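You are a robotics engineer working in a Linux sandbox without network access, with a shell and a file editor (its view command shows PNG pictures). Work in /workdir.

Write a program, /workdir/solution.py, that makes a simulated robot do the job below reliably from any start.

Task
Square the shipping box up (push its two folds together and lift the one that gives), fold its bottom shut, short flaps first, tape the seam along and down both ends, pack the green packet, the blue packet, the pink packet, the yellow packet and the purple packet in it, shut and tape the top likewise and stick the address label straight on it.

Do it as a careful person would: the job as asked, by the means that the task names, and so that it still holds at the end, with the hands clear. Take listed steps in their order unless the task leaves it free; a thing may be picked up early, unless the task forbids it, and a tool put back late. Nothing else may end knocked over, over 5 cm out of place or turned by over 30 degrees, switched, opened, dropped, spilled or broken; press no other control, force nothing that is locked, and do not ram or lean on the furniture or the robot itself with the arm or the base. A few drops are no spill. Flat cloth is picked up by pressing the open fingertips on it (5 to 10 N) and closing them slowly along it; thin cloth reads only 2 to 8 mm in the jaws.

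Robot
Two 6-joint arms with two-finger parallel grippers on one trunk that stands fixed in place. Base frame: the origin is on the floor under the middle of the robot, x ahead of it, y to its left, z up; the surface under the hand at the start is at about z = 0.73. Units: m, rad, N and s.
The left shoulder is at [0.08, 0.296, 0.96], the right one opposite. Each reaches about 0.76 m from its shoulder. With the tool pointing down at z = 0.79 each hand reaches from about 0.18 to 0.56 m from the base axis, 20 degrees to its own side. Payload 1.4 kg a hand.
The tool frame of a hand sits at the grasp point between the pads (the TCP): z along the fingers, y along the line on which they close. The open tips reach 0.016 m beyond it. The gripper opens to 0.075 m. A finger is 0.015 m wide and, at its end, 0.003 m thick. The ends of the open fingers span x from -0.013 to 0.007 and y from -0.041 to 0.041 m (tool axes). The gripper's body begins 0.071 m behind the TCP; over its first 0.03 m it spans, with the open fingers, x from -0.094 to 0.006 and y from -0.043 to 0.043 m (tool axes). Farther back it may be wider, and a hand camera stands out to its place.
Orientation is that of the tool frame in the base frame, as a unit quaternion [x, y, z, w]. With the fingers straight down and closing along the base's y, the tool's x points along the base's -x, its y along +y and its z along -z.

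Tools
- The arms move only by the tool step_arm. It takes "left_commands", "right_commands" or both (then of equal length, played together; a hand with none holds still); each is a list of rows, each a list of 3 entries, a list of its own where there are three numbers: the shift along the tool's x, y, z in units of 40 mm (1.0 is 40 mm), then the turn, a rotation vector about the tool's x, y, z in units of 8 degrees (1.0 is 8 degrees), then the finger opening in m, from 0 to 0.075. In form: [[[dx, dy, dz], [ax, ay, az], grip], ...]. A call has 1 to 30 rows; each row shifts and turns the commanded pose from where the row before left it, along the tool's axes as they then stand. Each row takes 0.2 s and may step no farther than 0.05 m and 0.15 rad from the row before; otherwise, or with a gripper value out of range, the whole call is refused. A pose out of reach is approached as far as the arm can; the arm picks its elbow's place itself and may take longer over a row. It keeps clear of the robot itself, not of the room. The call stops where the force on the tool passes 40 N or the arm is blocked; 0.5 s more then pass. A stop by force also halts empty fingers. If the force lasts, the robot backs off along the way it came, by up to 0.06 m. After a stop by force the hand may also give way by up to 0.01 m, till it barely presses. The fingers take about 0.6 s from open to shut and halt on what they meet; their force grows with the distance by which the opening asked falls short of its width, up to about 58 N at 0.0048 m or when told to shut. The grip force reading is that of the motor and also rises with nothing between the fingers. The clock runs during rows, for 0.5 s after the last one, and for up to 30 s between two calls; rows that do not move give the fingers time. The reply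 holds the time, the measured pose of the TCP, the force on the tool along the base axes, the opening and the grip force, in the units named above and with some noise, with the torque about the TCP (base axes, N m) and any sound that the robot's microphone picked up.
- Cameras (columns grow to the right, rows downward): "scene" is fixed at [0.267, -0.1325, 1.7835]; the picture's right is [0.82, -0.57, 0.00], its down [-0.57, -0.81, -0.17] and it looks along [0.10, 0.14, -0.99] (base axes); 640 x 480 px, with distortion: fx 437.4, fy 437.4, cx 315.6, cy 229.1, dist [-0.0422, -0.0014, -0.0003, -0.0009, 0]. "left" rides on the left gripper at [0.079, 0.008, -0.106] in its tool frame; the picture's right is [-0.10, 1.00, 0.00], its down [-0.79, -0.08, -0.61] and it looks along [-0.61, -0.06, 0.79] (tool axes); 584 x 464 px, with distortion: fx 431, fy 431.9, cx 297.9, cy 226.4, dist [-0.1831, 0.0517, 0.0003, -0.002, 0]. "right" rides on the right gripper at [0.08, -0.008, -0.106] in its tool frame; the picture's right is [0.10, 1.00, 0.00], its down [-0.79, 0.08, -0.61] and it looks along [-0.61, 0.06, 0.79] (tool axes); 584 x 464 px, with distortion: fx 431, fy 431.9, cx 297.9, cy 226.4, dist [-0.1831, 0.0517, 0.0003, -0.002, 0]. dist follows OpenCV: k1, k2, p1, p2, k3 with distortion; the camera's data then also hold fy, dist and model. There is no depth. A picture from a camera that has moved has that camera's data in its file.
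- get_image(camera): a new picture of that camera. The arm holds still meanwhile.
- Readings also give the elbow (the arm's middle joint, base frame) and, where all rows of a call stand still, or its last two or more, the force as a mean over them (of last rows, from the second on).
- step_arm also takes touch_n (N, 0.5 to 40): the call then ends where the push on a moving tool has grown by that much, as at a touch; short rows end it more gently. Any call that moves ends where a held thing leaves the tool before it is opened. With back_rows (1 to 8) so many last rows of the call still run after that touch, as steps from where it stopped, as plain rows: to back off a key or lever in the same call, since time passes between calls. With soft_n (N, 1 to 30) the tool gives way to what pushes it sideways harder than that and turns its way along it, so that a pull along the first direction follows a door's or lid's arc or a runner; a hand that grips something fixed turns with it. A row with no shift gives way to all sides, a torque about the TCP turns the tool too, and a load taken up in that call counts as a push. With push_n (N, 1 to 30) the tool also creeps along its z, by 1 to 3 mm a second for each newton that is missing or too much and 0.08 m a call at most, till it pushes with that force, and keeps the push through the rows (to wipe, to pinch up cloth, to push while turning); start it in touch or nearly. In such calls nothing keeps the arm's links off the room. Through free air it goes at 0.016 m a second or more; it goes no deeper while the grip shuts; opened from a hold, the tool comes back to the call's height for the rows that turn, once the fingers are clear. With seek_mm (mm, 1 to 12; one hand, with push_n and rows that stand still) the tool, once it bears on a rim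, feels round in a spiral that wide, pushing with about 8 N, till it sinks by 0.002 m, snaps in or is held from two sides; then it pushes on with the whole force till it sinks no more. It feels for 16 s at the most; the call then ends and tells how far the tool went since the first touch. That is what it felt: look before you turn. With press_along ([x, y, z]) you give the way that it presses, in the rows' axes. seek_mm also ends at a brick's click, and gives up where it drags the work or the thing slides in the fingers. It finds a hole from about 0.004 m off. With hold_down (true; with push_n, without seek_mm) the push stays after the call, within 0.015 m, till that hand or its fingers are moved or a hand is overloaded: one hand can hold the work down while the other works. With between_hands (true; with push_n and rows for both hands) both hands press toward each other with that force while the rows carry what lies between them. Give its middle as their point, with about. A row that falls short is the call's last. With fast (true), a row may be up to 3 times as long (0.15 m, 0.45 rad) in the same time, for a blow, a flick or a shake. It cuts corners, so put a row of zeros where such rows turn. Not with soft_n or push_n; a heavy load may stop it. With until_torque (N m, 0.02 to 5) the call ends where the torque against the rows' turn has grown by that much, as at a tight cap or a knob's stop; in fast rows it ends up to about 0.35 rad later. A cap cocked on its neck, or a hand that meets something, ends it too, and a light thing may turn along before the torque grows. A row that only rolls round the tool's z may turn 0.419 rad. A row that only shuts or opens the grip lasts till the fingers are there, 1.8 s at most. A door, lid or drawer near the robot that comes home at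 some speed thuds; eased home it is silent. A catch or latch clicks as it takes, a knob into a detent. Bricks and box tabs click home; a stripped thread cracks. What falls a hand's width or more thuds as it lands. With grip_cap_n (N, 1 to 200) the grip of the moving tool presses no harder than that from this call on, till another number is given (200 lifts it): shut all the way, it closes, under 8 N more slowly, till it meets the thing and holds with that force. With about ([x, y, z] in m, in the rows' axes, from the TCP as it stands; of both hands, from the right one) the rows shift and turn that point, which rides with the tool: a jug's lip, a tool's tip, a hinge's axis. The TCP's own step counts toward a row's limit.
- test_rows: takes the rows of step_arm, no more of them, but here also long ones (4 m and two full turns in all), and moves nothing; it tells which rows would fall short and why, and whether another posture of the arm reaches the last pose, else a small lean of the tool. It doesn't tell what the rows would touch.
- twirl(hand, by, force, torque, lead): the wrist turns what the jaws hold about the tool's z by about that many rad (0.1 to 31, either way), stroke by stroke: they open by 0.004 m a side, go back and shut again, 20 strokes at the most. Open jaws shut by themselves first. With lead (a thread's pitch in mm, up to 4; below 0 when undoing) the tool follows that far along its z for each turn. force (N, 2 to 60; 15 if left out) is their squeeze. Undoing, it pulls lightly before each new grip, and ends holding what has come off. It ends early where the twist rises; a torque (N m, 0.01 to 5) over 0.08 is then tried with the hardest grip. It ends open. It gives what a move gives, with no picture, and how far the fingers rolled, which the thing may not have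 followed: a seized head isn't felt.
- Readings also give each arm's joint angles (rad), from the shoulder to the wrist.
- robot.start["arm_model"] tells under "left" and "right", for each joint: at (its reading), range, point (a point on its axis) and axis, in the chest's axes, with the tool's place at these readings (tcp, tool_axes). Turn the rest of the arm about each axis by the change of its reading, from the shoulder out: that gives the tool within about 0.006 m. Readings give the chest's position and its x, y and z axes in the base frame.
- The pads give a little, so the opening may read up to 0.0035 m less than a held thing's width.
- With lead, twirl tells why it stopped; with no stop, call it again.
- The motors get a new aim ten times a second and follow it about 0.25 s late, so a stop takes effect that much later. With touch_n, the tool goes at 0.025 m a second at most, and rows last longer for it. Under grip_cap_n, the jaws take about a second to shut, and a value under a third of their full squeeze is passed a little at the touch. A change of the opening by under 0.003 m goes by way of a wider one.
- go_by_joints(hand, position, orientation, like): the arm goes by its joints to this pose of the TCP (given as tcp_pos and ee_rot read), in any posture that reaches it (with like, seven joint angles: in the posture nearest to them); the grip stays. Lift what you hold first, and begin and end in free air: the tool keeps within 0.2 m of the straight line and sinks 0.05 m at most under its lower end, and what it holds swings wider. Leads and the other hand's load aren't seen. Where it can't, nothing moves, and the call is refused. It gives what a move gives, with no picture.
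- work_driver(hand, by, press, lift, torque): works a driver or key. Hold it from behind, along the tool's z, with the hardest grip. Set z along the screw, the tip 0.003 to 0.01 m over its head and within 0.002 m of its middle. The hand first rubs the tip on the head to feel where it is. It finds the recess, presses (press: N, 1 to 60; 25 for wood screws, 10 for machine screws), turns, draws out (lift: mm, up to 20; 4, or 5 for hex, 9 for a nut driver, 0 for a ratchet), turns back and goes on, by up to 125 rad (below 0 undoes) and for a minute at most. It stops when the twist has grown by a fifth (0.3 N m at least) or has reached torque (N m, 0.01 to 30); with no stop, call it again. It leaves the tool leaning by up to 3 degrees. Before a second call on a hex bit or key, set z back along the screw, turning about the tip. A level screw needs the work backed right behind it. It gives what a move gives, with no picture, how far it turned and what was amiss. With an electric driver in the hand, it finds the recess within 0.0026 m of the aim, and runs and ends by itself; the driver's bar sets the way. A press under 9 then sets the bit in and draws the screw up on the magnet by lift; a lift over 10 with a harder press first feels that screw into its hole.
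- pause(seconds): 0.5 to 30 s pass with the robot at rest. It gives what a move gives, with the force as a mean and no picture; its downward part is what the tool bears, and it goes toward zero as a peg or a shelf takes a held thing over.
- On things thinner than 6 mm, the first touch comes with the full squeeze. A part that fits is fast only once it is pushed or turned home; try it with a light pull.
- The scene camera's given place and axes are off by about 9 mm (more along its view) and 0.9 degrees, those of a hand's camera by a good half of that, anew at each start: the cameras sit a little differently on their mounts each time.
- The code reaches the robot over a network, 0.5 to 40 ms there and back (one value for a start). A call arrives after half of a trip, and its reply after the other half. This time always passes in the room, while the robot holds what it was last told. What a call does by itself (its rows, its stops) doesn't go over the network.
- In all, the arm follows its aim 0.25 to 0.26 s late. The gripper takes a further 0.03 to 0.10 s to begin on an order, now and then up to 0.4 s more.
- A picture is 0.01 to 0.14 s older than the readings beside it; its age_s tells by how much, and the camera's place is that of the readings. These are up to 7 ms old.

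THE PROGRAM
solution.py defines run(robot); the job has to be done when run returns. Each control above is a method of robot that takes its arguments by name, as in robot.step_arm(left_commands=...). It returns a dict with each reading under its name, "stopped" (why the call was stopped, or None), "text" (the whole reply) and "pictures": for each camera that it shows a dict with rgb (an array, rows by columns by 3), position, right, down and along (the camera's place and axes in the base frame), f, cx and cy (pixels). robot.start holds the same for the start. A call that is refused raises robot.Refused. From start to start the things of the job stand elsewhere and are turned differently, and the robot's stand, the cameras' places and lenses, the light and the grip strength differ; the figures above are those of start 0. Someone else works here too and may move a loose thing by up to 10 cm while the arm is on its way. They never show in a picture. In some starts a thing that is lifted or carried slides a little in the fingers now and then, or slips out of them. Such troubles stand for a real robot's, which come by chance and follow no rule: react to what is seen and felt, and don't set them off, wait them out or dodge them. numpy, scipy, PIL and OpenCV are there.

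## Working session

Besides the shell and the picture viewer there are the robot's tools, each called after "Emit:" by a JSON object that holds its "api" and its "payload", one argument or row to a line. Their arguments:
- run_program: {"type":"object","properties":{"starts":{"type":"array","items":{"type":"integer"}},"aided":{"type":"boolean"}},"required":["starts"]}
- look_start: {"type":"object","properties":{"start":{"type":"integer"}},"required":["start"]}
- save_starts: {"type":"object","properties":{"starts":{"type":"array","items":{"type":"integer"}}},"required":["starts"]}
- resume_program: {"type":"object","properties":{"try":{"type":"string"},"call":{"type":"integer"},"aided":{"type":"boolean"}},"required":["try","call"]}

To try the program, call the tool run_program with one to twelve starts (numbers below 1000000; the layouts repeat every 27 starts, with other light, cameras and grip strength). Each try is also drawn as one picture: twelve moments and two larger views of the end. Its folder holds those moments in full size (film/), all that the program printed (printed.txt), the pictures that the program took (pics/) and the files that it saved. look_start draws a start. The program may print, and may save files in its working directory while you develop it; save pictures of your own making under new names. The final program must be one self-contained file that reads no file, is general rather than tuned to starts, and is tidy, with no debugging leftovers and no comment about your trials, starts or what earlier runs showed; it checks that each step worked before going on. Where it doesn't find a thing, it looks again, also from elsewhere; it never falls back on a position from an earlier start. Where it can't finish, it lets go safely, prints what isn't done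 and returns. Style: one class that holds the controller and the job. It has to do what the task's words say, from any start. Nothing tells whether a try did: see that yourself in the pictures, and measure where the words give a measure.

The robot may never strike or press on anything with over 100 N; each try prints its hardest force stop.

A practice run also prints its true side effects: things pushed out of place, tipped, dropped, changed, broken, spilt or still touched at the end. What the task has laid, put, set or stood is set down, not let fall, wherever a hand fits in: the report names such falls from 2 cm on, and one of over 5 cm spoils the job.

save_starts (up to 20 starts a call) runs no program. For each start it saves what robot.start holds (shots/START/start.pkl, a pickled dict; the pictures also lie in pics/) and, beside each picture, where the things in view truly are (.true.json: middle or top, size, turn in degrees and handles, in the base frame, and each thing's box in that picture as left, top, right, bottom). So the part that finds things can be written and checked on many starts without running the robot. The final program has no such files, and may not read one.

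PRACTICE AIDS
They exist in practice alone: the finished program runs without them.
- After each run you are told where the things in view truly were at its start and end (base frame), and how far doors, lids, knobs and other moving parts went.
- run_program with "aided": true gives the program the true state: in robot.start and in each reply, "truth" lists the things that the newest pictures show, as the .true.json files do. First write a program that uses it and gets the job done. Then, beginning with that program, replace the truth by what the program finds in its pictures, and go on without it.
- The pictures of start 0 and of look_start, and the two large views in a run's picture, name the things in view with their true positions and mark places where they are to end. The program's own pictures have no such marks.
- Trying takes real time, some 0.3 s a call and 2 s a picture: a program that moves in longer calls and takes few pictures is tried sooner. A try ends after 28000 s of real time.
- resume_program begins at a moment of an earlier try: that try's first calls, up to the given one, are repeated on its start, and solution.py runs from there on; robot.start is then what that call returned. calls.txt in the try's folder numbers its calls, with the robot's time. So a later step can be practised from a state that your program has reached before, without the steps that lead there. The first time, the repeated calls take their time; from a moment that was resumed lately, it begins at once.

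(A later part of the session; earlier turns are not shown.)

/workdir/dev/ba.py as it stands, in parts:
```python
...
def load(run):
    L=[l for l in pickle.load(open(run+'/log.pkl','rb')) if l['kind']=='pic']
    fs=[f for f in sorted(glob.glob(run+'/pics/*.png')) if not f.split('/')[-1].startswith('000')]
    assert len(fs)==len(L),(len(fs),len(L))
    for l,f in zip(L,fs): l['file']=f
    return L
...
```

```bash
cd /workdir; cat src/00_head.py src/10_arm.py src/20_move.py
```

```text
"""Square up, tape, pack, close and label a shipping box with two soft six-joint arms."""
from collections import namedtuple

import cv2
import numpy as np
from scipy.spatial.transform import Rotation

HANDS = ("left", "right")
SIDE = {"left": 1.0, "right": -1.0}
JOINTS = [0, 1, 3, 4, 5, 6]
X, Y, Z = np.eye(3)
OPEN = 0.075
TABLE = 0.73
STIFFNESS = np.array([80.0, 80.0, 80.0, 10.0, 10.0, 10.0])  # N m per rad
FRICTION = np.array([0.005, 0.012, 0.0125, 0.009, 0.008, 0.007])  # rad by which a joint trails its aim

# Postures (joint readings, the same for both arms): out of the way, and a tour that shows every joint's offset.
PARK = np.array([-0.45, -0.5, 1.9, 1.1, 1.57, 0.0])
TOUR = np.array([[0.0, -0.5, 1.9, 1.2, 1.5, -1.7], [0.7, -0.1, 2.4, 0.1, 2.2, -1.7], [0.9, 0.7, 1.2, 1.1, 2.3, -1.8],
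                 [0.7, 0.7, 1.1, 0.9, 1.4, -1.3], [-0.1, 0.7, 1.4, 1.2, 0.8, -0.1], [0.4, 0.0, 2.3, 0.0, 0.8, 1.8],
                 [-0.1, 0.5, 1.4, 1.4, 0.8, 1.8], [0.9, 0.5, 1.1, 1.3, 1.8, 1.6], [0.3, 0.0, 1.7, 1.3, 1.5, 0.3]])

# A waypoint: the TCP, the tool's axes, the opening (None keeps it) and the force (and torque) to push with.
Way = namedtuple("Way", "place rot opening push", defaults=(None, (0.0, 0.0, 0.0)))


def unit(v):
    v = np.asarray(v, float)
    return v / np.linalg.norm(v)


def turn(vector):
    """Rotation matrix of a rotation vector."""
    return cv2.Rodrigues(np.asarray(vector, float))[0]


def about(axis, degrees):
    return turn(unit(axis) * np.radians(degrees))


def turn_of(matrix):
    """Rotation vector of a rotation matrix."""
    return Rotation.from_matrix(matrix).as_rotvec()


def axes(z, y):
    """Tool axes with the fingers along z, closing as nearly as possible along y."""
    z = unit(z)
    y = unit(y - z * np.dot(y, z))
    return np.column_stack([np.cross(y, z), y, z])


def skew(v):
    out = np.zeros(v.shape[:-1] + (3, 3))
    out[..., 2, 1], out[..., 0, 2], out[..., 1, 0] = v[..., 0], v[..., 1], v[..., 2]
    return out - np.swapaxes(out, -1, -2)


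def cross(a, b):
    return a[..., [1, 2, 0]] * b[..., [2, 0, 1]] - a[..., [2, 0, 1]] * b[..., [1, 2, 0]]


class BoxPacker:
    """Controller and job. Poses are true poses in the base frame, joint vectors are as the motors read them."""

    def __init__(self, robot):
        self.robot = robot
        self.state = robot.start
        self.chain, self.offset, self.mount, self.lens = {}, {}, {}, {}
        self.aim, self.goal, self.lead, self.grip = {}, {}, {}, {}
        self.load = {hand: None for hand in HANDS}
        self.push = {hand: np.zeros(6) for hand in HANDS}
        chest = np.array(self.state["chest position"])
        for hand in HANDS:
            model = self.state["arm_model"][hand]
            axis = np.array(model["axis"])[JOINTS]
            self.chain[hand] = dict(
                at=np.array(model["at"])[JOINTS], range=np.array(model["range"])[JOINTS],
                point=np.array(model["point"])[JOINTS] + chest, axis=axis / np.linalg.norm(axis, axis=1)[:, None],
                tcp=np.array(model["tcp"]) + chest,
                tool=Rotation.from_matrix(np.array(model["tool_axes"]).T).as_matrix())
            self.offset[hand] = np.zeros(6)
            self.aim[hand] = self.chain[hand]["at"].copy()
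            self.goal[hand] = self.aim[hand].copy()
            self.lead[hand] = np.zeros(6)
            self.grip[hand] = OPEN
        for name, picture in self.state["pictures"].items():
            place = np.array(picture["position"])
            rot = Rotation.from_matrix(np.column_stack([picture[k] for k in ("right", "down", "along")])).as_matrix()
            if name in HANDS:
                chain = self.chain[name]
                place, rot = chain["tool"].T @ (place - chain["tcp"]), chain["tool"].T @ rot
            self.mount[name] = (place, rot)
            self.lens[name] = (np.array([[picture["f"], 0, picture["cx"]], [0, picture["fy"], picture["cy"]], [0, 0, 1]]),
                               np.array(picture["dist"], float))

    # ---------------------------------------------------------------- kinematics

    def forward(self, hand, q):
        """TCP, tool axes, and a point and the direction of each joint's axis."""
        chain = self.chain[hand]
        rot, shift = np.eye(3), np.zeros(3)
        points, spins = np.empty((6, 3)), np.empty((6, 3))
        for i in range(6):
            points[i], spins[i] = rot @ chain["point"][i] + shift, rot @ chain["axis"][i]
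            step = turn(spins[i] * (q[i] - chain["at"][i]))
            rot, shift = step @ rot, step @ (shift - points[i]) + points[i]
        return rot @ chain["tcp"] + shift, rot @ chain["tool"], points, spins

    def sag(self, hand, q):
        """How far the links lie from the motors' readings under their own weight and the load."""
        tcp, rot, points, spins = self.forward(hand, q)
        centres = np.vstack([(points[1:5] + points[2:6]) / 2, tcp + rot @ [-0.035, 0, -0.095]])
        masses = np.array([1.3, 0.9, 0.45, 0.35, 0.75])
        if self.load[hand]:
            mass, centre = self.load[hand]
            centres[4] = (centres[4] * masses[4] + (tcp + rot @ centre) * mass) / (masses[4] + mass)
            masses[4] += mass
        torque = np.zeros(6)
        for i in range(1, 6):
            lever = masses[i - 1:] @ (centres[i - 1:] - points[i])
            torque[i] = 9.81 * (spins[i, 1] * lever[0] - spins[i, 0] * lever[1])
        return np.radians(torque * [0, 0.04, 0.04, 0.25, 0.25, 0.25] + 0.15 * np.tanh(torque / 0.05))

    def true_joints(self, hand, q):
        return q + self.offset[hand] + self.sag(hand, q)

    def pose_at(self, hand, q):
        return self.forward(hand, self.true_joints(hand, q))[:2]

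    def joints(self, hand):
        return np.array(self.state[hand + "_joint angles"])[JOINTS]

    def pose(self, hand):
        """Where the hand truly is."""
        return self.pose_at(hand, self.joints(hand))

    def target(self, hand):
        """Where the hand was last sent."""
        return self.pose_at(hand, self.goal[hand])

    def solve(self, hand, place, rot, seed, margin=0.05):
        """Joint readings that put the hand at a pose, near the seed; None if it is out of reach."""
        low, high = self.chain[hand]["range"].T
        weight = np.array([1, 1, 1, 0.25, 0.25, 0.25])
        q = np.array(seed, float)
        for i in range(40):
            if i % 4 == 0:
                bias = self.true_joints(hand, q) - q
            tcp, tool, points, spins = self.forward(hand, q + bias)
            error = np.r_[place - tcp, turn_of(rot @ tool.T)] * weight
            if np.linalg.norm(error) < 1e-4:
                return q
            jac = np.vstack([cross(spins, tcp - points).T, spins.T]) * weight[:, None]
            step = jac.T @ np.linalg.solve(jac @ jac.T + 2e-5 * np.eye(6), error)
            moved = np.clip(q + step * min(1.0, 0.4 / np.abs(step).max()), low + margin, high - margin)
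            if np.abs(moved - q).max() < 1e-5:
                break
            q = moved
        return None

    def posture(self, hand, place, rot, margin=0.05):
        """Elbow-up joint readings for a pose, whatever the arm's present posture."""
        chain = self.chain[hand]
        wrist = place + rot @ [-0.044, 0, -0.165] - chain["point"][0]
        seed = np.array([-SIDE[hand] * np.arctan2(wrist[1], wrist[0]), 0.3, 1.7, 0.0, np.pi / 2, 0.0])
        tool, _, spins = self.forward(hand, seed)[1:]
        seed[3] = np.clip(np.arctan2(np.cross(tool[:, 2], rot[:, 2]) @ spins[3], tool[:, 2] @ rot[:, 2]), -1.4, 1.4)
        tool, _, spins = self.forward(hand, seed)[1:]
        seed[4] += np.clip(np.arctan2(np.cross(tool[:, 2], rot[:, 2]) @ spins[4], tool[:, 2] @ rot[:, 2]), -1.4, 1.4)
        tool, _, spins = self.forward(hand, seed)[1:]
        seed[5] = np.clip(np.arctan2(np.cross(tool[:, 0], rot[:, 0]) @ spins[5], tool[:, 0] @ rot[:, 0]), -2.0, 2.0)
        return self.solve(hand, place, rot, seed, margin)

    # ---------------------------------------------------------------- motion

    def wrench_map(self, hand, q):
        """Joint torques per force and torque at the TCP, and the wrench that bears the hand's load."""
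        tcp, rot, points, spins = self.forward(hand, q + self.offset[hand])
        mass, centre = self.load[hand] or (0.0, np.zeros(3))
        weight = 9.81 * mass * Z
        return np.hstack([cross(spins, tcp - points), spins]), np.r_[weight, cross(rot @ centre, weight)]

    def effort(self, hand):
        """The force with which the hand pushes, from how far its joints trail their aim."""
        q = self.joints(hand)
        jac, load = self.wrench_map(hand, q)
        torque = STIFFNESS * (self.aim[hand] - q - 0.7 * self.lead[hand]) - jac @ load
        trust = 1 / (STIFFNESS * FRICTION)
        return np.linalg.lstsq(jac[:, :3] * trust[:, None], torque * trust, rcond=None)[0]

    def send(self, tracks, **options):
        """Play tracks (hand -> a row each of joints, opening and push). False if the robot stopped early."""
        count = max(len(track) for track in tracks.values())
        for first in range(0, count, 30):
            commands = {}
            for hand, track in tracks.items():
                place, rot = self.forward(hand, self.aim[hand])[:2]
                low, high = self.chain[hand]["range"].T
                rows = []
                for i in range(first, min(count, first + 30)):
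                    q, self.grip[hand], self.push[hand] = track[min(i, len(track) - 1)]
                    self.lead[hand] = np.clip(self.lead[hand] + 4 * (q - self.goal[hand]), -FRICTION, FRICTION)
                    jac, load = self.wrench_map(hand, q)
                    aim = np.clip(q + self.lead[hand] + jac @ (self.push[hand] + load) / STIFFNESS, low + 0.02, high - 0.02)
                    while True:
                        new_place, new_rot = self.forward(hand, aim)[:2]
                        shift, twist = rot.T @ (new_place - place), turn_of(rot.T @ new_rot)
                        if np.linalg.norm(shift) < 0.049 and np.linalg.norm(twist) < 0.148:
                            break
                        aim = aim + 0.15 * (self.aim[hand] - aim)
                    self.goal[hand], self.aim[hand] = q, aim
                    rows.append([(shift / 0.04).tolist(), (np.degrees(twist) / 8).tolist(), float(self.grip[hand])])
                    place, rot = new_place, new_rot
                commands[hand + "_commands"] = rows
            self.state = self.robot.step_arm(**commands, **options)
            if self.state["stopped"] or "out of reach" in self.state["text"]:
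                for hand in tracks:
                    self.goal[hand], self.aim[hand] = self.joints(hand), self.joints(hand)
                    self.lead[hand], self.push[hand] = np.zeros(6), np.zeros(6)
                return False
        return True

    @staticmethod
    def rows_between(a, b, speed):
        """How many rows it takes from one pose to another."""
        return max(np.linalg.norm(b[0] - a[0]) / min(0.034, speed * 0.2),
                   np.linalg.norm(turn_of(a[1].T @ b[1])) / min(0.095, speed * 0.8 + 0.02))

    def swing(self, speed=0.2, **goals):
        """Go to joint readings on straight lines in joint space."""
        count = 1
        for hand, q in goals.items():
            poses = [self.forward(hand, self.goal[hand] + (q - self.goal[hand]) * s) for s in np.linspace(0, 1, 9)]
            count = max(count, int(np.ceil(8 * max(self.rows_between(a, b, speed) for a, b in zip(poses, poses[1:])))))
        return self.send({hand: [(self.goal[hand] + (q - self.goal[hand]) * (i + 1) / count, self.grip[hand], np.zeros(6))
                                 for i in range(count)] for hand, q in goals.items()})

    def plan(self, routes, speed=0.1, seeds=None):
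        """Tracks along straight lines through waypoints; None if out of reach."""
        q = {hand: (seeds or self.goal)[hand] for hand in routes}
        here = {hand: Way(*self.pose_at(hand, q[hand]), self.grip[hand], self.push[hand]) for hand in routes}
        tracks = {hand: [] for hand in routes}
        for k in range(max(len(route) for route in routes.values())):
            there, count = {}, 1
            for hand, route in routes.items():
                way = Way(*route[min(k, len(route) - 1)])
                there[hand] = way._replace(opening=here[hand].opening if way.opening is None else way.opening,
                                           push=np.r_[way.push, np.zeros(3)][:6])
                count = max(count, self.rows_between(here[hand], way, speed),
                            np.linalg.norm((there[hand].push - here[hand].push)[:3]) / (1 + 10 * speed))
            count = int(np.ceil(count))
            for hand in routes:
                a, b = here[hand], there[hand]
                twist = turn_of(a.rot.T @ b.rot)
                for s in np.arange(1, count + 1) / count:
                    step = self.solve(hand, a.place + (b.place - a.place) * s, a.rot @ turn(twist * s), q[hand])
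                    if step is None or np.abs(step - q[hand]).max() > 0.45:
                        return None
                    q[hand] = step
                    tracks[hand].append((step, b.opening, a.push + (b.push - a.push) * s))
            here = there
        return tracks

    def move(self, speed=0.1, wait=0, options=None, **routes):
        """Move one hand or both through a waypoint or a list of them."""
        tracks = self.plan({hand: route if isinstance(route, list) else [route] for hand, route in routes.items()}, speed)
        if tracks is None:
            raise RuntimeError("a pose is out of reach")
        return self.send({hand: track + track[-1:] * wait for hand, track in tracks.items()}, **(options or {}))

    def fingers(self, wait=3, options=None, **openings):
        return self.send({hand: [(self.goal[hand], opening, self.push[hand])] * wait for hand, opening in openings.items()},
                         **(options or {}))

    def reach(self, speed=0.2, **ways):
        """Swing to waypoints in free air."""
        goals = {hand: self.posture(hand, *way[:2]) for hand, way in ways.items()}
        if any(q is None for q in goals.values()):
            raise RuntimeError("a pose is out of reach")
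        self.grip.update({hand: way[2] for hand, way in ways.items() if Way(*way).opening is not None})
        return self.swing(speed, **goals)
```

```bash
cd /workdir; cat src/25_room.py src/30_calib.py dev/harness.py dev/mk.py dev/dry.py
```

```text
    # ---------------------------------------------------------------- clearance

    @staticmethod
    def hand_shape(opening):
        """Points on the surface of a gripper and its camera, in the tool frame."""
        points = []
        for z in np.arange(0.015, -0.06, -0.008):
            back = np.interp(-z, [-0.015, 0, 0.02, 0.04, 0.055], [0.006, 0.019, 0.038, 0.06, 0.092])
            thick = np.interp(-z, [-0.015, 0, 0.02, 0.04, 0.055], [0.002, 0.005, 0.012, 0.022, 0.028])
            for x in np.linspace(0.005, -back, 2 + int(back / 0.012)):
                points += [(x, s * (opening / 2 + y), z) for s in (1, -1) for y in (0, thick)]
        wide = max(0.047, opening / 2 + 0.028)
        points += [(x, y, z) for x in np.linspace(0.006, -0.094, 7) for y in np.linspace(-wide, wide, 7) for z in (-0.064, -0.09)]
        points += [(-0.045 + 0.032 * np.cos(a), 0.032 * np.sin(a), z) for a in np.arange(0, 6.28, 0.63)
                   for z in np.arange(-0.1, -0.22, -0.02)]
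        points += [(x, 0, -0.125) for x in np.arange(0, 0.06, 0.015)]
        points += [(x, y, z) for x in (0.06, 0.08, 0.1) for y in (-0.025, 0, 0.025) for z in (-0.1, -0.12, -0.145)]
        return np.array(points)

    @staticmethod
    def gaps(points, blocks):
        """Signed distance of each point from the nearest block (centre, axes, half sizes)."""
        nearest = np.full(points.shape[:-1], 1.0)
        for centre, rot, half in blocks:
            beyond = np.abs((points - centre) @ rot) - half
            nearest = np.minimum(nearest, np.linalg.norm(np.maximum(beyond, 0), axis=-1) + np.minimum(beyond.max(-1), 0))
        return nearest

    def clearance(self, place, rot, opening, blocks, skip=0.0):
        """Room between a gripper and the blocks, leaving out so much of the fingertips."""
        shape = self.hand_shape(opening)
        return self.gaps(place + shape[shape[:, 2] <= 0.0151 - skip] @ rot.T, blocks).min()
    # ---------------------------------------------------------------- cameras

    def camera_pose(self, name, q=None):
        place, rot = self.mount[name]
        if name == "scene":
            return place, rot
        tcp, tool = self.pose_at(name, self.joints(name) if q is None else q)
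        return tcp + tool @ place, tool @ rot

    def look(self, name):
        """A new picture, with the calibrated place of its camera."""
        place, rot = self.camera_pose(name)
        return dict(name=name, rgb=np.ascontiguousarray(self.robot.get_image(camera=name)["pictures"][name]["rgb"]),
                    place=place, rot=rot, q=None if name == "scene" else self.joints(name))

    def project(self, view, points):
        """Pixels of points; those behind the camera or far outside its lens come out negative."""
        matrix, (k1, k2, p1, p2, _) = self.lens[view["name"]]
        local = (points - view["place"]) @ view["rot"]
        depth = np.maximum(local[..., 2], 1e-3)
        x, y = local[..., 0] / depth, local[..., 1] / depth
        r2 = x * x + y * y
        gain = 1 + k1 * r2 + k2 * r2 * r2
        u = (x * gain + 2 * p1 * x * y + p2 * (r2 + 2 * x * x)) * matrix[0, 0] + matrix[0, 2]
        v = (y * gain + 2 * p2 * x * y + p1 * (r2 + 2 * y * y)) * matrix[1, 1] + matrix[1, 2]
        return np.where((r2 < 1.5)[..., None], np.stack([u, v], -1), -99.0)

    def undistort(self, view, pixels):
        matrix, dist = self.lens[view["name"]]
        pixels = np.asarray(pixels, float).reshape(-1, 1, 2)
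        return cv2.undistortPointsIter(pixels, matrix, dist, None, None, (3, 30, 1e-6))[:, 0]

    def rays(self, view, pixels):
        flat = self.undistort(view, pixels)
        rays = np.c_[flat, np.ones(len(flat))] @ view["rot"].T
        return rays / np.linalg.norm(rays, axis=1)[:, None]

    def on_plane(self, view, pixels, height):
        rays = self.rays(view, pixels)
        return view["place"] + rays * ((height - view["place"][2]) / rays[:, 2:])

    def clear_of_gripper(self, view):
        """Mask of the pixels that the open gripper does not cover."""
        mask = np.full(view["rgb"].shape[:2], 255, np.uint8)
        if view["name"] in HANDS:
            place, rot = self.mount[view["name"]]
            own = dict(name=view["name"], place=place, rot=rot)
            hulls = [[(x, s * y, z) for x, y, z in ((0.012, 0.033, 0.02), (0.012, 0.048, 0.02), (-0.02, 0.033, 0.02),
                                                   (0.012, 0.062, -0.06), (-0.07, 0.033, -0.07), (0.012, 0.033, -0.07),
                                                   (-0.07, 0.09, -0.07))] for s in (1, -1)]
            for hull in hulls:
                pixels = self.project(own, np.array(hull))
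                cv2.fillConvexPoly(mask, cv2.convexHull(pixels[pixels[:, 1] > 0].astype(np.int32)), 0)
            mask[int(0.77 * len(mask)):] = 0
        return mask

    # ---------------------------------------------------------------- calibration

    def find_tracks(self, views):
        """Features seen in three or more views: rows of (view, point, x, y) and a first guess of the points."""
        sift, matcher = cv2.SIFT_create(1500, contrastThreshold=0.012, enable_precise_upscale=True), cv2.BFMatcher()
        found = []
        for view in views:
            grey = cv2.cvtColor(view["rgb"], cv2.COLOR_RGB2GRAY)
            keys, codes = sift.detectAndCompute(grey, self.clear_of_gripper(view))
            found.append((self.undistort(view, [key.pt for key in keys]), np.sqrt(codes / codes.sum(1)[:, None])))
        parent = {}

        def root(node):
            while parent.setdefault(node, node) != node:
                node = parent[node]
            return node

        for i, (flat_i, codes_i) in enumerate(found):
            for k, (flat_k, codes_k) in enumerate(found[:i]):
                pairs = np.array([(a.queryIdx, a.trainIdx) for a, b in matcher.knnMatch(codes_i, codes_k, k=2)
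                                  if a.distance < 0.75 * b.distance])
                if len(pairs) < 10:
                    continue
                good = cv2.findEssentialMat(flat_i[pairs[:, 0]], flat_k[pairs[:, 1]], np.eye(3), cv2.RANSAC, 0.999, 0.0025)[1]
                if good is not None and good.sum() >= 10:
                    for a, b in pairs[good[:, 0] > 0]:
                        parent[root((i, a))] = root((k, b))
        groups = {}
        for node in list(parent):
            groups.setdefault(root(node), []).append(node)
        rows, points = [], []
        for group in groups.values():
            if len(group) < 3 or len({i for i, _ in group}) < len(group):
                continue
            rays = np.array([unit(views[i]["rot"] @ np.r_[found[i][0][a], 1]) for i, a in group])
            eyes = np.array([views[i]["place"] for i, _ in group])
            across = np.eye(3) - rays[:, :, None] * rays[:, None]
            if np.linalg.eigvalsh(across.sum(0))[0] < 0.03:
                continue
            point = np.linalg.solve(across.sum(0), np.einsum("nij,nj->i", across, eyes))
            agree = np.sum((point - eyes) * rays, 1) / np.linalg.norm(point - eyes, axis=1)
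            if 0.65 < point[2] < 1.15 and agree.min() > np.cos(0.14):
                rows += [(i, len(points), *found[i][0][a]) for i, a in group]
                points.append(point)
        return np.array(rows), np.array(points)

    def adjust(self, views, rows, points):
        """Bundle adjustment for the joints' offsets and the cameras' mounts. Returns good features per view."""
        count = len(views)
        cam, pt, seen = rows[:, 0].astype(int), rows[:, 1].astype(int), rows[:, 2:]
        places, rots = np.array([v["place"] for v in views]), np.array([v["rot"] for v in views])
        given = dict(self.mount)
        slot = {"left": 6 * count, "right": 6 * count + 12, "scene": 6 * count + 24}
        arm_spread = np.r_[np.radians([1.5, 0.7, 0.7, 2.5, 2.5, 3.0]), 0.004, 0.004, 0.007, np.radians([0.35] * 3)]
        spread = np.r_[arm_spread, arm_spread, [0.01] * 3, np.radians([0.8] * 3)]
        unknown = np.zeros(30)
        for i in range(30):
            arm = points[pt] - places[cam]
            local = np.einsum("nji,nj->ni", rots[cam], arm)
            error = (local[:, :2] / local[:, 2:] - seen) * 430
            lens = np.zeros((len(local), 2, 3))
            lens[:, 0, 0] = lens[:, 1, 1] = 430 / local[:, 2]
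            lens[:, :, 2] = -430 * local[:, :2] / local[:, 2:] ** 2
            by_point = lens @ rots[cam].transpose(0, 2, 1)
            by_cam = np.concatenate([-by_point, by_point @ skew(arm)], 2)
            size = np.linalg.norm(error, axis=1)
            scale = max(0.5, 20 * 0.78 ** i)
            weight = (1 / (1 + (size / scale) ** 2) / scale ** 2)[:, None, None]
            normal, slope = np.zeros((6 * count + 30, 6 * count + 30)), np.zeros(6 * count + 30)
            point_normal, point_slope = np.tile(np.eye(3) * 100, (len(points), 1, 1)), np.zeros((len(points), 3))
            np.add.at(point_normal, pt, weight * by_point.transpose(0, 2, 1) @ by_point)
            np.add.at(point_slope, pt, np.einsum("nij,ni->nj", by_point * weight, error))
            link = np.zeros((count + 5, len(points), 6, 3))
            link[cam, pt] = weight * by_cam.transpose(0, 2, 1) @ by_point
            for k, view in enumerate(views):
                name, own = view["name"], slice(6 * k, 6 * k + 6)
                jac = (by_cam * np.sqrt(weight))[cam == k].reshape(-1, 6)
                normal[own, own] += jac.T @ jac
                slope[own] += jac.T @ (error * np.sqrt(weight[:, 0]))[cam == k].ravel()
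                place, rot = self.camera_pose(name, view["q"])
                jac = np.zeros((6, len(slope)))
                jac[:, own] = np.eye(6)
                if name == "scene":
                    jac[:, slot[name]:] = -np.eye(6)
                    trust = np.full(6, 1e4)
                else:
                    _, tool, pivots, spins = self.forward(name, self.true_joints(name, view["q"]))
                    jac[:, slot[name]:slot[name] + 6] = -np.vstack([cross(spins, place - pivots).T, spins.T])
                    jac[:, slot[name] + 6:slot[name] + 12] = -np.kron(np.eye(2), tool)
                    trust = 1 / np.r_[[0.0007] * 3, np.radians([0.12] * 3)]
                jac *= trust[:, None]
                normal += jac.T @ jac
                slope += jac.T @ (np.r_[places[k] - place, turn_of(rots[k] @ rot.T)] * trust)
            normal[-30:, -30:] += np.diag(spread ** -2.0)
            slope[-30:] += unknown / spread ** 2
            inverse = np.linalg.inv(point_normal)
            reduced = (link @ inverse).transpose(0, 2, 1, 3).reshape(len(slope), -1)
            link = link.transpose(0, 2, 1, 3).reshape(len(slope), -1)
            step = -np.linalg.solve(normal - reduced @ link.T, slope - reduced @ point_slope.ravel())
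            points = points - np.einsum("nij,nj->ni", inverse, point_slope + (link.T @ step).reshape(-1, 3))
            moves = step[:-30].reshape(-1, 6)
            places, rots = places + moves[:, :3], Rotation.from_rotvec(moves[:, 3:]).as_matrix() @ rots
            unknown += step[-30:]
            self.offset = {"left": unknown[:6].copy(), "right": unknown[12:18].copy()}
            for name, change in (("left", unknown[6:12]), ("right", unknown[18:24]), ("scene", unknown[24:])):
                self.mount[name] = (given[name][0] + change[:3], turn(change[3:]) @ given[name][1])
        for view, place, rot in zip(views, places, rots):
            view["place"], view["rot"] = place, rot
        return np.bincount(cam[size < 1.5], minlength=count)

    def calibrate(self):
        """Look at the table from many postures and work out where the hands and the cameras truly are."""
        self.swing(left=PARK, right=PARK)
        views = [self.look("scene")]
        for hand in HANDS:
            for q in TOUR - np.eye(6)[0] * (0.3 if hand == "left" else 0.0):
                self.swing(**{hand: q})
                views.append(self.look(hand))
            self.swing(**{hand: PARK})
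        self.adjust(views, *self.find_tracks(views))
        return views

    def shift_frame(self, rot, shift, views=()):
        """Restate the arms, the scene camera and the views in a frame moved by rot and shift."""
        for chain in self.chain.values():
            chain.update(point=chain["point"] @ rot.T + shift, axis=chain["axis"] @ rot.T,
                         tcp=rot @ chain["tcp"] + shift, tool=rot @ chain["tool"])
        self.mount["scene"] = (rot @ self.mount["scene"][0] + shift, rot @ self.mount["scene"][1])
        for view in views:
            view["place"], view["rot"] = rot @ view["place"] + shift, rot @ view["rot"]


# ======================= development harness =======================
import pickle, time, base64, zlib, traceback, copy
np.set_printoptions(precision=4,suppress=True,linewidth=200)
DEV=[]; DRY=False
class Spy:
    def __init__(s,robot,dev): s.r=robot; s.start=robot.start; s.Refused=robot.Refused; s.dev=dev
    def __getattr__(s,name):
        def call(**kw):
            r=getattr(s.r,name)(**kw); s.dev.heard(name,kw,r); return r
        return call
class Dev(BoxPacker):
    SKIP=('robot','state','records','out','T')
    def __init__(s,robot,saved=None):
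        DEV[:]=[s]; s.records=[]; s.out=open('log.txt','w'); s.T={}; s.calls=0; s.tag=''
        if saved and 'calls' in saved:
            s.robot=Spy(robot,s); s.state=robot.start if 'left_tcp_pos' in robot.start else saved['state']
            s.__dict__.update({k:v for k,v in saved.items() if k not in s.SKIP})
        else:
            BoxPacker.__init__(s,Spy(robot,s))
            if saved: s.__dict__.update(saved)
        s.see(robot.start)
    def see(s,r):
        for t in r.get('truth') or []: s.T[t['name'].replace('shipping box ','')]=dict(t,call=s.calls)
    def say(s,*a):
        print('#%d'%s.calls,*a,file=s.out,flush=True)
    def heard(s,name,kw,r):
        s.calls+=1; s.see(r)
        s.records.append(dict(n=s.calls,name=name,kw=kw,aim=copy.deepcopy(s.aim),goal=copy.deepcopy(s.goal),load=dict(s.load),push=dict(s.push),lead=dict(s.lead),reply={k:v for k,v in r.items() if k!='pictures'}))
        if 'left_tcp_pos' in r and name!='test_rows':
            s.state=r; o='%.1f'%r['clock']
            for h in HANDS:
                if h+'_commands' in kw or kw.get('hand')==h:
                    p,R=s.pose(h); g,G=s.target(h)
                    o+=' |%s %s e%s %.1fd F%s g%.1f/%.0f'%(h[0],p.round(3),((p-g)*1000).round(1),np.degrees(np.linalg.norm(turn_of(R@G.T))),s.effort(h).round(1),r[h+'_finger_gap']*1000,r[h+'_finger_force'])
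            extra=[l for l in r['text'].split('\n') if not l.startswith(('clock','left_','right_','chest','left joints','right joints','stops so far'))]
            s.say(o,r['stopped'] or '',' '.join(extra))
    def look(s,name):
        v=BoxPacker.look(s,name)
        cv2.imwrite('v%04d_%s.png'%(s.calls,name),v['rgb'][:,:,::-1])
        s.records[-1]['view']={k:x for k,x in v.items() if k!='rgb'}; v['n']=s.calls
        return v
    def tell(s,*cams):
        for c in cams or ('scene',): s.look(c)
        b=s.T.get('shipping box')
        if b: s.say('BOX',b['centre'],'yaw',b['yaw'],'tilt',b['tilt'],'' if b['call']==s.calls else 'OLD',' '.join('%s=%.0f'%(k.replace(' bottom flap','B').replace(' top flap','T').replace(' wall','W'),t['now']) for k,t in sorted(s.T.items()) if 'now' in t and t['call']>s.calls-3))
    def mark(s,name):
        d={k:v for k,v in s.__dict__.items() if k not in s.SKIP}; d['state']={k:v for k,v in s.state.items() if k!='pictures'}
        pickle.dump(d,open('ck_%s.pkl'%name,'wb')); s.say('MARK',name)
def run(robot):
    saved=None
    if SAVED:
        saved=pickle.loads(zlib.decompress(base64.b64decode(SAVED)))
        if 'calls' not in saved: saved=saved.get(tuple(np.round(robot.start['pictures']['scene']['position'],3)))
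    d=Dev(robot,saved)
    try: main(d)
    except Exception: print(traceback.format_exc()[-900:]); d.say(traceback.format_exc())
    finally:
        d.mark('end'); pickle.dump(d.records,open('rec.pkl','wb'))
def vantage(d,hand,P,dirn,r,up=None):
    dirn=unit(dirn); mp,mr=d.mount[hand]; best=None
    for a in range(0,360,15):
        C=axes(dirn,X if abs(dirn[0])<0.9 else Y)@about(Z,a); R=C@mr.T; p=P-dirn*r-R@mp
        q=d.posture(hand,p,R)
        if q is None: continue
        lo,hi=d.chain[hand]['range'].T; m=min((q-lo).min(),(hi-q).min())+ (R[2,0]*0.2)
        if p[2]>0.8 and (best is None or m>best[0]): best=(m,p,R)
    return best and best[1:]
def true_blocks(d,skip=()):
    B={}
    for k,t in d.T.items():
        if k.endswith('packet') or k in('address label',): B[k]=(np.array(t['centre']),about(Z,t['yaw']),np.array(t['size'])/2)
    l=d.T['address label']; R=about(Z,l['yaw']+90); B['feeder']=(np.array(l['centre'])+R@[0.026,0,-0.0375],R,np.array([0.06,0.06,0.0375]))
    g=d.T.get('red tape gun') or dict(centre=[0.474,0.409,0.759],yaw=10); R=about(Z,g['yaw']); c=np.array(g['centre'])
    B['handle']=(c+R@[-0.093,-0.017,0],R,np.array([0.062,0.018,0.016])); B['head']=(c+R@[0.06,0,0],R,np.array([0.094,0.0625,0.029]))
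    return {k:v for k,v in B.items() if k not in skip}
TABLE_BLOCK=(np.array([0.5,0,TABLE-0.5]),np.eye(3),np.array([2,2,0.5]))
def tool(lean_x,lean_y,y=Y,frame=np.eye(3)):
    """fingers pointing down, leaning toward +x and +y by so many degrees"""
    return frame@axes([np.tan(np.radians(lean_x)),np.tan(np.radians(lean_y)),-1],np.array(y,float))
def tip(p,R,g=None,f=(0,0,0)): return Way(np.array(p)-R[:,2]*0.015,R,g,np.array(f,float))
def box_frame(d):
    b=d.T['shipping box']; c=np.array(b['centre']); F=about(Z,b['yaw']+90); c[2]=TABLE
    return c,F
def theta(d):
    t=max((d.T[k] for k in('left wall','right wall') if k in d.T),key=lambda t:t['call']); return t['now']
#!/usr/bin/env python3
"""mk.py exp.py [checkpoint.pkl | cal]"""
import sys,glob,pickle,base64,zlib
src=''.join(open(f).read() for f in sorted(glob.glob('/workdir/src/*.py')))
saved=''
if len(sys.argv)>2:
    f='/workdir/dev/cal.pkl' if sys.argv[2]=='cal' else sys.argv[2]
    raw=open(f,'rb').read(); saved=base64.b64encode(zlib.compress(raw)).decode()
    d=pickle.loads(raw)
    if 'calls' in d: print('resume at call',d['calls'])
open('/workdir/solution.py','w').write(src+open('/workdir/dev/harness.py').read()+open(sys.argv[1]).read()+'\nSAVED=%r\n'%saved)
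compile(open('/workdir/solution.py').read(),'s','exec')
#!/usr/bin/env python3
"""dry.py start : run solution.py against an ideal fake robot (reach checks only)"""
import sys,os,pickle,json,types,tempfile
import numpy as np
st=int(sys.argv[1])
src=open('/workdir/solution.py').read(); G={}; exec(compile(src,'solution.py','exec'),G)
start=pickle.load(open(f'/workdir/shots/{st}/start.pkl','rb'))
T=[]
for c in ['scene','left','right']: T+=json.load(open(f'/workdir/shots/{st}/pics/000_{c}.true.json'))['things']
start['truth']=T
class Fake:
    Refused=Exception
    def __init__(s): s.start=start; s.t=0
    def reply(s):
        d=G['DEV'][0]; r=dict(start); r.pop('truth'); r['text']=''; r['stopped']=None; r['clock']=s.t
        for h in ('left','right'):
            q=np.zeros(7); q[G['JOINTS']]=d.goal[h]; r[h+'_joint angles']=list(q); r[h+'_finger_gap']=max(d.grip[h],0.003)
        return r
    def step_arm(s,**k):
        for h in ('left','right'):
            for row in k.get(h+'_commands',[]):
                m=3 if k.get('fast') else 1
                assert np.linalg.norm(row[0])*0.04<=0.05*m and np.radians(np.linalg.norm(row[1])*8)<=0.15*m,('row too long',row)
        s.t+=0.5+0.2*max(len(k.get(h+'_commands',[])) for h in ('left','right')); return s.reply()
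    def pause(s,seconds): s.t+=seconds; return s.reply()
    def get_image(s,camera): return dict(pictures={camera:start['pictures'][camera]},text='')
os.makedirs('/tmp/dry',exist_ok=True); os.chdir('/tmp/dry')
f=Fake(); G['DRY']=True; G['run'](f); print('dry: %.0f s, %d calls'%(f.t,G['DEV'][0].calls))
```

```bash
cd /workdir; cat dev/e2.py dev/e4.py dev/e6.py dev/core.py dev/mont.py; python3 -c "
import json
T=json.load(open('shots/9/pics/000_scene.true.json'))
for t in T['things']: print(t)
"
```

```text
def main(d):
    d.swing(left=PARK,right=PARK); d.tell()
    b=d.T['shipping box']; c=np.array(b['centre']); F=about(Z,b['yaw']+90); c[2]=TABLE
    P=lambda x,y,z:c+F@[x,y,z]
    RL=tool(15,-12,frame=F); RR=tool(30,20,frame=F)
    pl=lambda y,z,f=0,R=RL:tip(P(-0.025,y,z),R,0.0,F@[0,-f,0])
    pr=lambda y,z,f=0,up=0,R=RR:tip(P(-0.03,y,z),R,0.0,F@[0,f,up])
    d.reach(left=pl(0.13,0.09),right=pr(-0.302,0.1))
    d.move(left=pl(0.13,0.025),right=pr(-0.302,0.025))
    d.move(0.015,left=pl(0.13,0.006),right=pr(-0.302,0.008))
    d.move(0.02,left=[pl(0.122,0.006,1),pl(0.122,0.006,8)],right=[pr(-0.29,0.008,1),pr(-0.29,0.008,8),pr(-0.29,0.022,8,1)])
    d.move(0.1,left=pl(0.122,0.006,26),right=pr(-0.29,0.022,26,1)); d.tell('right')
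    def arc(th,be,f,ly,lly):
        be,ga=np.radians([be,th-be])
        L=0.24*np.array([np.cos(be),np.sin(be)]); R=0.17*np.array([-np.cos(ga),np.sin(ga)]); u=unit(L-R)
        H=np.array([-0.085-(L[0]+R[0])/2,0.002])
        return dict(left=tip(P(-0.025,*(H+L+[0.001,0.003])),tool(15,-lly,frame=F),0.0,-f*F@[0,*u]),right=tip(P(-0.03,*(H+R+[0,-0.001])),tool(30-th/12,ly,frame=F),0.0,f*F@[0,*u]))
    for a in ((15,3,20,20,12),(30,6,15,20,14),(50,11,10,22,20),(70,16,8,25,26),(90,22,7,28,32),(105,26,6,30,36),(115,28,6,30,40)):
        d.move(0.04,**arc(*a)); d.tell('right','scene')
    d.mark('s115')
    for a in ((105,20,4,30,40),(95,10,2.5,30,40),(90,2,1.5,30,40),(85,0,0,30,40),(70,0,0,30,40)):
        d.move(0.04,**arc(*a)); d.tell('right','scene')
    d.robot.pause(seconds=10);  d.tell()
def main(d):
    d.swing(left=PARK,right=PARK); d.tell()
    first=True
    for ll,rl,hl,hr in (((15,-4),(30,20),0,14),((15,-20),(30,20),0,14),((15,-12),(30,10),0,14),((15,-12),(30,30),0,14),((15,-12),(20,15),0,14),((15,-12),(30,20),0,40),((15,-12),(30,20),30,0),((15,-20),(30,28),20,30),((15,-4),(30,10),20,30),((15,-12),(30,20),0,0)):
        c,F=box_frame(d); P=lambda x,y,z:c+F@[x,y,z]
        RL=tool(*ll,frame=F); RR=tool(*rl,frame=F); hl/=1000; hr/=1000
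        pl=lambda y,z,f=0:tip(P(-0.025,y,z),RL,0.0,F@[0,-f,-f*(hr-hl)/0.41])
        pr=lambda y,z,f=0:tip(P(-0.03,y,z),RR,0.0,F@[0,f,-f*(hr-hl)/0.41])
        pl=lambda y,z,f=0,up=1:tip(P(-0.025,y,z),RL,0.0,F@[0,-f,f*(hr-hl)/0.41*up])
        pr=lambda y,z,f=0,up=1:tip(P(-0.03,y,z),RR,0.0,F@[0,f,-f*(hr-hl)/0.41*up])
        if first: d.reach(left=pl(0.13,0.09),right=pr(-0.302,0.1))
        first=False
        d.move(left=pl(0.13,0.025),right=pr(-0.302,0.025))
        d.move(0.015,left=pl(0.13,0.006),right=pr(-0.302,0.008)); d.look('right')
        d.move(0.03,left=[pl(0.122,0.006,1,0),pl(0.122,0.006,8,0),pl(0.122,0.006+hl,8)],right=[pr(-0.29,0.008,1,0),pr(-0.29,0.008,8,0),pr(-0.29,0.008+hr,8)])
        t0=theta(d); res=[]
        for f in range(11,33,3):
            d.move(0.1,left=pl(0.122,0.006+hl,f),right=pr(-0.29,0.008+hr,f)); res.append(theta(d))
            if res[-1]>t0+1.5: break
        d.move(0.1,left=pl(0.122,0.006+hl,8),right=pr(-0.29,0.008+hr,8)); t1=theta(d)
        d.move(0.03,left=[pl(0.124,0.006,3,0),pl(0.13,0.006),pl(0.13,0.04)],right=[pr(-0.293,0.008+hr*(t1>5),3,0),pr(-0.302,0.008+hr*(t1>5)),pr(-0.302,0.07)])
        t2=theta(d)
        if t2>2.5:
            d.move(right=pr(-0.25,0.07)); d.move(0.02,right=tip(P(-0.03,-0.25,0.016),RR,0.0,[0,0,-2])); d.move(right=pr(-0.25,0.07)); d.move(right=pr(-0.302,0.07))
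        print(ll,rl,hl,hr,'t0',t0,'f',f,res,'then',t1,t2,theta(d))
def main(d):
    d.swing(left=PARK,right=PARK); d.tell()
    c=np.array([0.474,0.409,0.759]); G=about(Z,10)
    Rg=tool(30,0); tg=np.array([-0.062,-0.0175,-0.019])
    R=G@Rg; p=c+G@tg
    d.reach(left=tip(p+Z*0.1,R,0.05)); d.look('left')
    d.move(0.06,left=tip(p,R)); d.fingers(5,left=0.0); d.look('left')
    d.move(0.05,left=tip(p+Z*0.06,R)); d.look('left'); d.say(d.T['red tape gun'],d.pose('left'))
    d.say('tau',STIFFNESS*(d.aim['left']-d.joints('left')))
    d.mark('up')
    d.move(0.1,left=tip(p+Z*0.15,R)); d.say('tau',STIFFNESS*(d.aim['left']-d.joints('left')))
    G2=about(Z,-60); 
    d.move(0.1,left=tip(np.array([0.36,0.19,0.87]),G2@Rg)); d.look('left'); d.say(d.T['red tape gun'],d.pose('left'))
    g=d.T['red tape gun']; G2=about(Z,g['yaw']); nose=np.array(g['centre'])+G2@[0.13,-0.04,-0.01]
    for dirn,r in (((0,0.3,-1),0.17),((0.5,1,-0.5),0.2),((-0.3,1,-0.6),0.2),((0.8,0.6,-0.5),0.2),((0.2,1,-0.1),0.2),((-0.5,0.6,-0.5),0.2)):
        v=vantage(d,'right',nose,np.array(dirn,float),r)
        if v is None: print('skip',dirn); continue
        d.reach(right=v); d.look('right'); d.swing(right=PARK*0.3+d.goal['right']*0.7)
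import glob,sys,pickle,json,types
import numpy as np
np.set_printoptions(precision=4,suppress=True,linewidth=200)
exec(compile(''.join(open(f).read() for f in sorted(glob.glob('/workdir/src/*.py'))),'solution','exec'))
def offline(i=0):
    s=pickle.load(open(f'/workdir/shots/{i}/start.pkl','rb'))
    return BoxPacker(types.SimpleNamespace(start=s))
def truth(i):
    T={}
    for c in ['scene','left','right']:
        for t in json.load(open(f'/workdir/shots/{i}/pics/000_{c}.true.json'))['things']: T[t['name'].replace('shipping box ','')]=t
    return T
def imread(f): return cv2.imread(f)[:,:,::-1].copy()
def imwrite(f,a): cv2.imwrite(f,np.ascontiguousarray(a[:,:,::-1]) if a.ndim==3 else a)
def draw(b,view,img,pts,col=(0,255,0),s=1,closed=False,n=10):
    pts=np.array(pts,float)
    if closed: pts=np.vstack([pts,pts[:1]])
    for a,c in zip(pts,pts[1:]):
        px=b.project(view,a+(c-a)*np.linspace(0,1,n)[:,None])
        for u,v in zip(px,px[1:]):
            if u[0]>-90 and v[0]>-90: cv2.line(img,tuple(np.round(((u+.5)*s-.5)*16).astype(int)),tuple(np.round(((v+.5)*s-.5)*16).astype(int)),col,1,cv2.LINE_AA,4)
def ortho(b,view,z,x0=0.15,x1=0.8,y0=-0.3,y1=0.6,res=0.001):
    xs=np.arange(x1,x0,-res);ys=np.arange(y1,y0,-res)
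    px=b.project(view,np.stack([*np.meshgrid(xs,ys,indexing='ij'),np.full((len(xs),len(ys)),z)],-1)).astype('f')
    return cv2.remap(view['rgb'],px[...,0],px[...,1],cv2.INTER_CUBIC)
def load_run(R,ck='end'):
    """controller with the run's calibration, its records and its views by call number"""
    st=int(R.rstrip('/').split('start')[-1].split('_')[0])
    b=offline(st%27); b.__dict__.update(pickle.load(open(f'{R}/ck_{ck}.pkl','rb')))
    rec=pickle.load(open(f'{R}/rec.pkl','rb')); V={}
    for r in rec:
        if 'view' in r:
            v=dict(r['view'],n=r['n']); v['rgb']=imread('%s/v%04d_%s.png'%(R,r['n'],v['name'])); v['truth']={t['name'].replace('shipping box ',''):t for t in r['reply'].get('truth') or []}; v['rec']=r; V[r['n']]=v
    return b,rec,V
def plane_view(b,view,o,u,v,ur,vr,res=0.0005,grid=0.02,gain=1.0):
    us=np.arange(ur[0],ur[1],res); vs=np.arange(vr[1],vr[0],-res)
    px=b.project(view,o+us[None,:,None]*u+vs[:,None,None]*v).astype('f')
    im=cv2.remap(view['rgb'],px[...,0],px[...,1],cv2.INTER_CUBIC)
    if gain!=1: im=(255*(im/255.)**(1/gain)).astype('u1')
    if grid:
        ov=im.copy()
        for g in np.arange(np.ceil(ur[0]/grid),ur[1]/grid)*grid:
            x=int(round((g-ur[0])/res)); cv2.line(ov,(x,0),(x,len(im)),(0,255,255)); cv2.putText(im,'%d'%round(g*1000),(x+1,10),0,0.33,(255,255,0))
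        for g in np.arange(np.ceil(vr[0]/grid),vr[1]/grid)*grid:
            y=int(round((vr[1]-g)/res)); cv2.line(ov,(0,y),(im.shape[1],y),(0,255,255)); cv2.putText(im,'%d'%round(g*1000),(1,y-1),0,0.33,(255,255,0))
        im=cv2.addWeighted(im,0.75,ov,0.25,0)
    return im
def kabsch(A,B):
    a,b=A.mean(0),B.mean(0); U,_,Vt=np.linalg.svd((B-b).T@(A-a)); R=U@np.diag([1,1,np.linalg.det(U@Vt)])@Vt; return R,b-R@a
import sys
from PIL import Image, ImageDraw
def mont(files,out,cols=3,scale=1.0,crop=None):
    ims=[Image.open(f).convert('RGB') for f in files]
    if crop: ims=[i.crop(crop) for i in ims]
    w=int(max(i.width for i in ims)*scale);h=int(max(i.height for i in ims)*scale)
    cols=min(cols,len(ims))
    W=Image.new('RGB',(w*cols,h*((len(ims)+cols-1)//cols)))
    for k,im in enumerate(ims):
        im=im.resize((int(im.width*scale),int(im.height*scale)),Image.LANCZOS)
        ImageDraw.Draw(im).text((3,3),files[k].split('/')[-1],fill=(255,255,0))
        W.paste(im,((k%cols)*w,(k//cols)*h))
    W.save(out)
if __name__=='__main__':
    a=sys.argv[1:]; cols=int(a[0]); scale=float(a[1]); crop=None
    if ',' in a[2]: crop=tuple(map(int,a[2].split(','))); a=a[1:]
    mont(a[2:],'/workdir/v/m.png',cols,scale,crop)
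{'name': 'shipping box', 'centre': [0.415, 0.185, 0.732], 'size': [0.24, 0.101, 0.004], 'yaw': -90.0, 'tilt': 0, 'foot_top_z': [0.73, 0.733]}
{'name': 'green packet', 'centre': [0.61, 0.27, 0.746], 'size': [0.08, 0.05, 0.032], 'yaw': -87.0, 'tilt': 0, 'foot_top_z': [0.73, 0.762], 'box': [121, 227, 169, 275]}
{'name': 'shipping box inside', 'top': [0.37, 0.185, 0.818], 'size': [0.228, 0.158], 'yaw': -90.0}
{'name': 'blue packet', 'centre': [0.61, 0.15, 0.745], 'size': [0.082, 0.052, 0.03], 'yaw': -92.0, 'tilt': 0, 'foot_top_z': [0.73, 0.76], 'box': [160, 180, 210, 229]}
{'name': 'pink packet', 'centre': [0.654, 0.033, 0.742], 'size': [0.068, 0.044, 0.024], 'yaw': -7.0, 'tilt': 0, 'foot_top_z': [0.73, 0.754], 'box': [186, 126, 226, 167]}
{'name': 'yellow packet', 'centre': [0.651, -0.132, 0.744], 'size': [0.075, 0.046, 0.028], 'yaw': -78.0, 'tilt': 0, 'foot_top_z': [0.73, 0.758], 'box': [240, 64, 278, 110]}
{'name': 'purple packet', 'centre': [0.391, -0.2, 0.742], 'size': [0.074, 0.05, 0.024], 'yaw': 75.0, 'tilt': 0, 'foot_top_z': [0.73, 0.754]}
{'name': 'address label', 'centre': [0.48, -0.2, 0.805], 'size': [0.076, 0.114, 0.0], 'yaw': -90.0, 'tilt': 0, 'foot_top_z': [0.804, 0.806], 'box': [312, 69, 363, 116]}
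{'name': 'shipping box back bottom flap', 'centre': [0.321, 0.015, 0.742], 'handles': [[0.286, -0.024, 0.742]], 'moves': 'turns', 'axis': [0.0, -1.0, 0.0], 'pivot': [0.364, 0.015, 0.742], 'now': 0.0, 'shut_open': [90.0, 0.0], 'box': [286, 189, 394, 303]}
{'name': 'shipping box back wall', 'centre': [0.415, 0.015, 0.742], 'moves': 'turns', 'axis': [-1.0, 0.0, 0.0], 'pivot': [0.415, -0.105, 0.74], 'now': 178.0, 'shut_open': [90.0, 0.0], 'box': [245, 163, 355, 277]}
{'name': 'shipping box left bottom flap', 'centre': [0.325, 0.22, 0.739], 'handles': [[0.29, 0.193, 0.74]], 'moves': 'turns', 'axis': [0.0, -1.0, 0.03], 'pivot': [0.368, 0.22, 0.739], 'now': 0.0, 'shut_open': [90.0, 0.0], 'box': [238, 277, 316, 370]}
{'name': 'shipping box back top flap', 'centre': [0.509, 0.015, 0.742], 'handles': [[0.544, 0.015, 0.742]], 'moves': 'turns', 'axis': [0.0, 1.0, 0.0], 'pivot': [0.466, 0.015, 0.742], 'now': 0.0, 'shut_open': [90.0, 0.0], 'box': [213, 128, 312, 243]}
{'name': 'label feeder', 'centre': [0.506, -0.2, 0.767], 'size': [0.12, 0.118, 0.075], 'yaw': -90.0, 'tilt': 0, 'foot_top_z': [0.73, 0.805], 'box': [294, 54, 375, 117]}
{'name': 'shipping box front bottom flap', 'centre': [0.321, 0.185, 0.732], 'handles': [[0.286, 0.224, 0.732]], 'moves': 'turns', 'axis': [0.0, 1.0, 0.0], 'pivot': [0.364, 0.185, 0.732], 'now': 0.0, 'shut_open': [90.0, 0.0], 'box': [264, 276, 320, 371]}
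{'name': 'shipping box left wall', 'centre': [0.415, 0.22, 0.739], 'moves': 'turns', 'axis': [-1.0, 0.0, 0.0], 'pivot': [0.415, 0.135, 0.74], 'now': 2.0, 'shut_open': [90.0, 0.0], 'box': [192, 246, 284, 330]}
{'name': 'shipping box left top flap', 'centre': [0.505, 0.22, 0.739], 'handles': [[0.54, 0.22, 0.739]], 'moves': 'turns', 'axis': [0.0, 1.0, -0.03], 'pivot': [0.462, 0.22, 0.739], 'now': 0.0, 'shut_open': [90.0, 0.0], 'box': [163, 220, 246, 311]}
```

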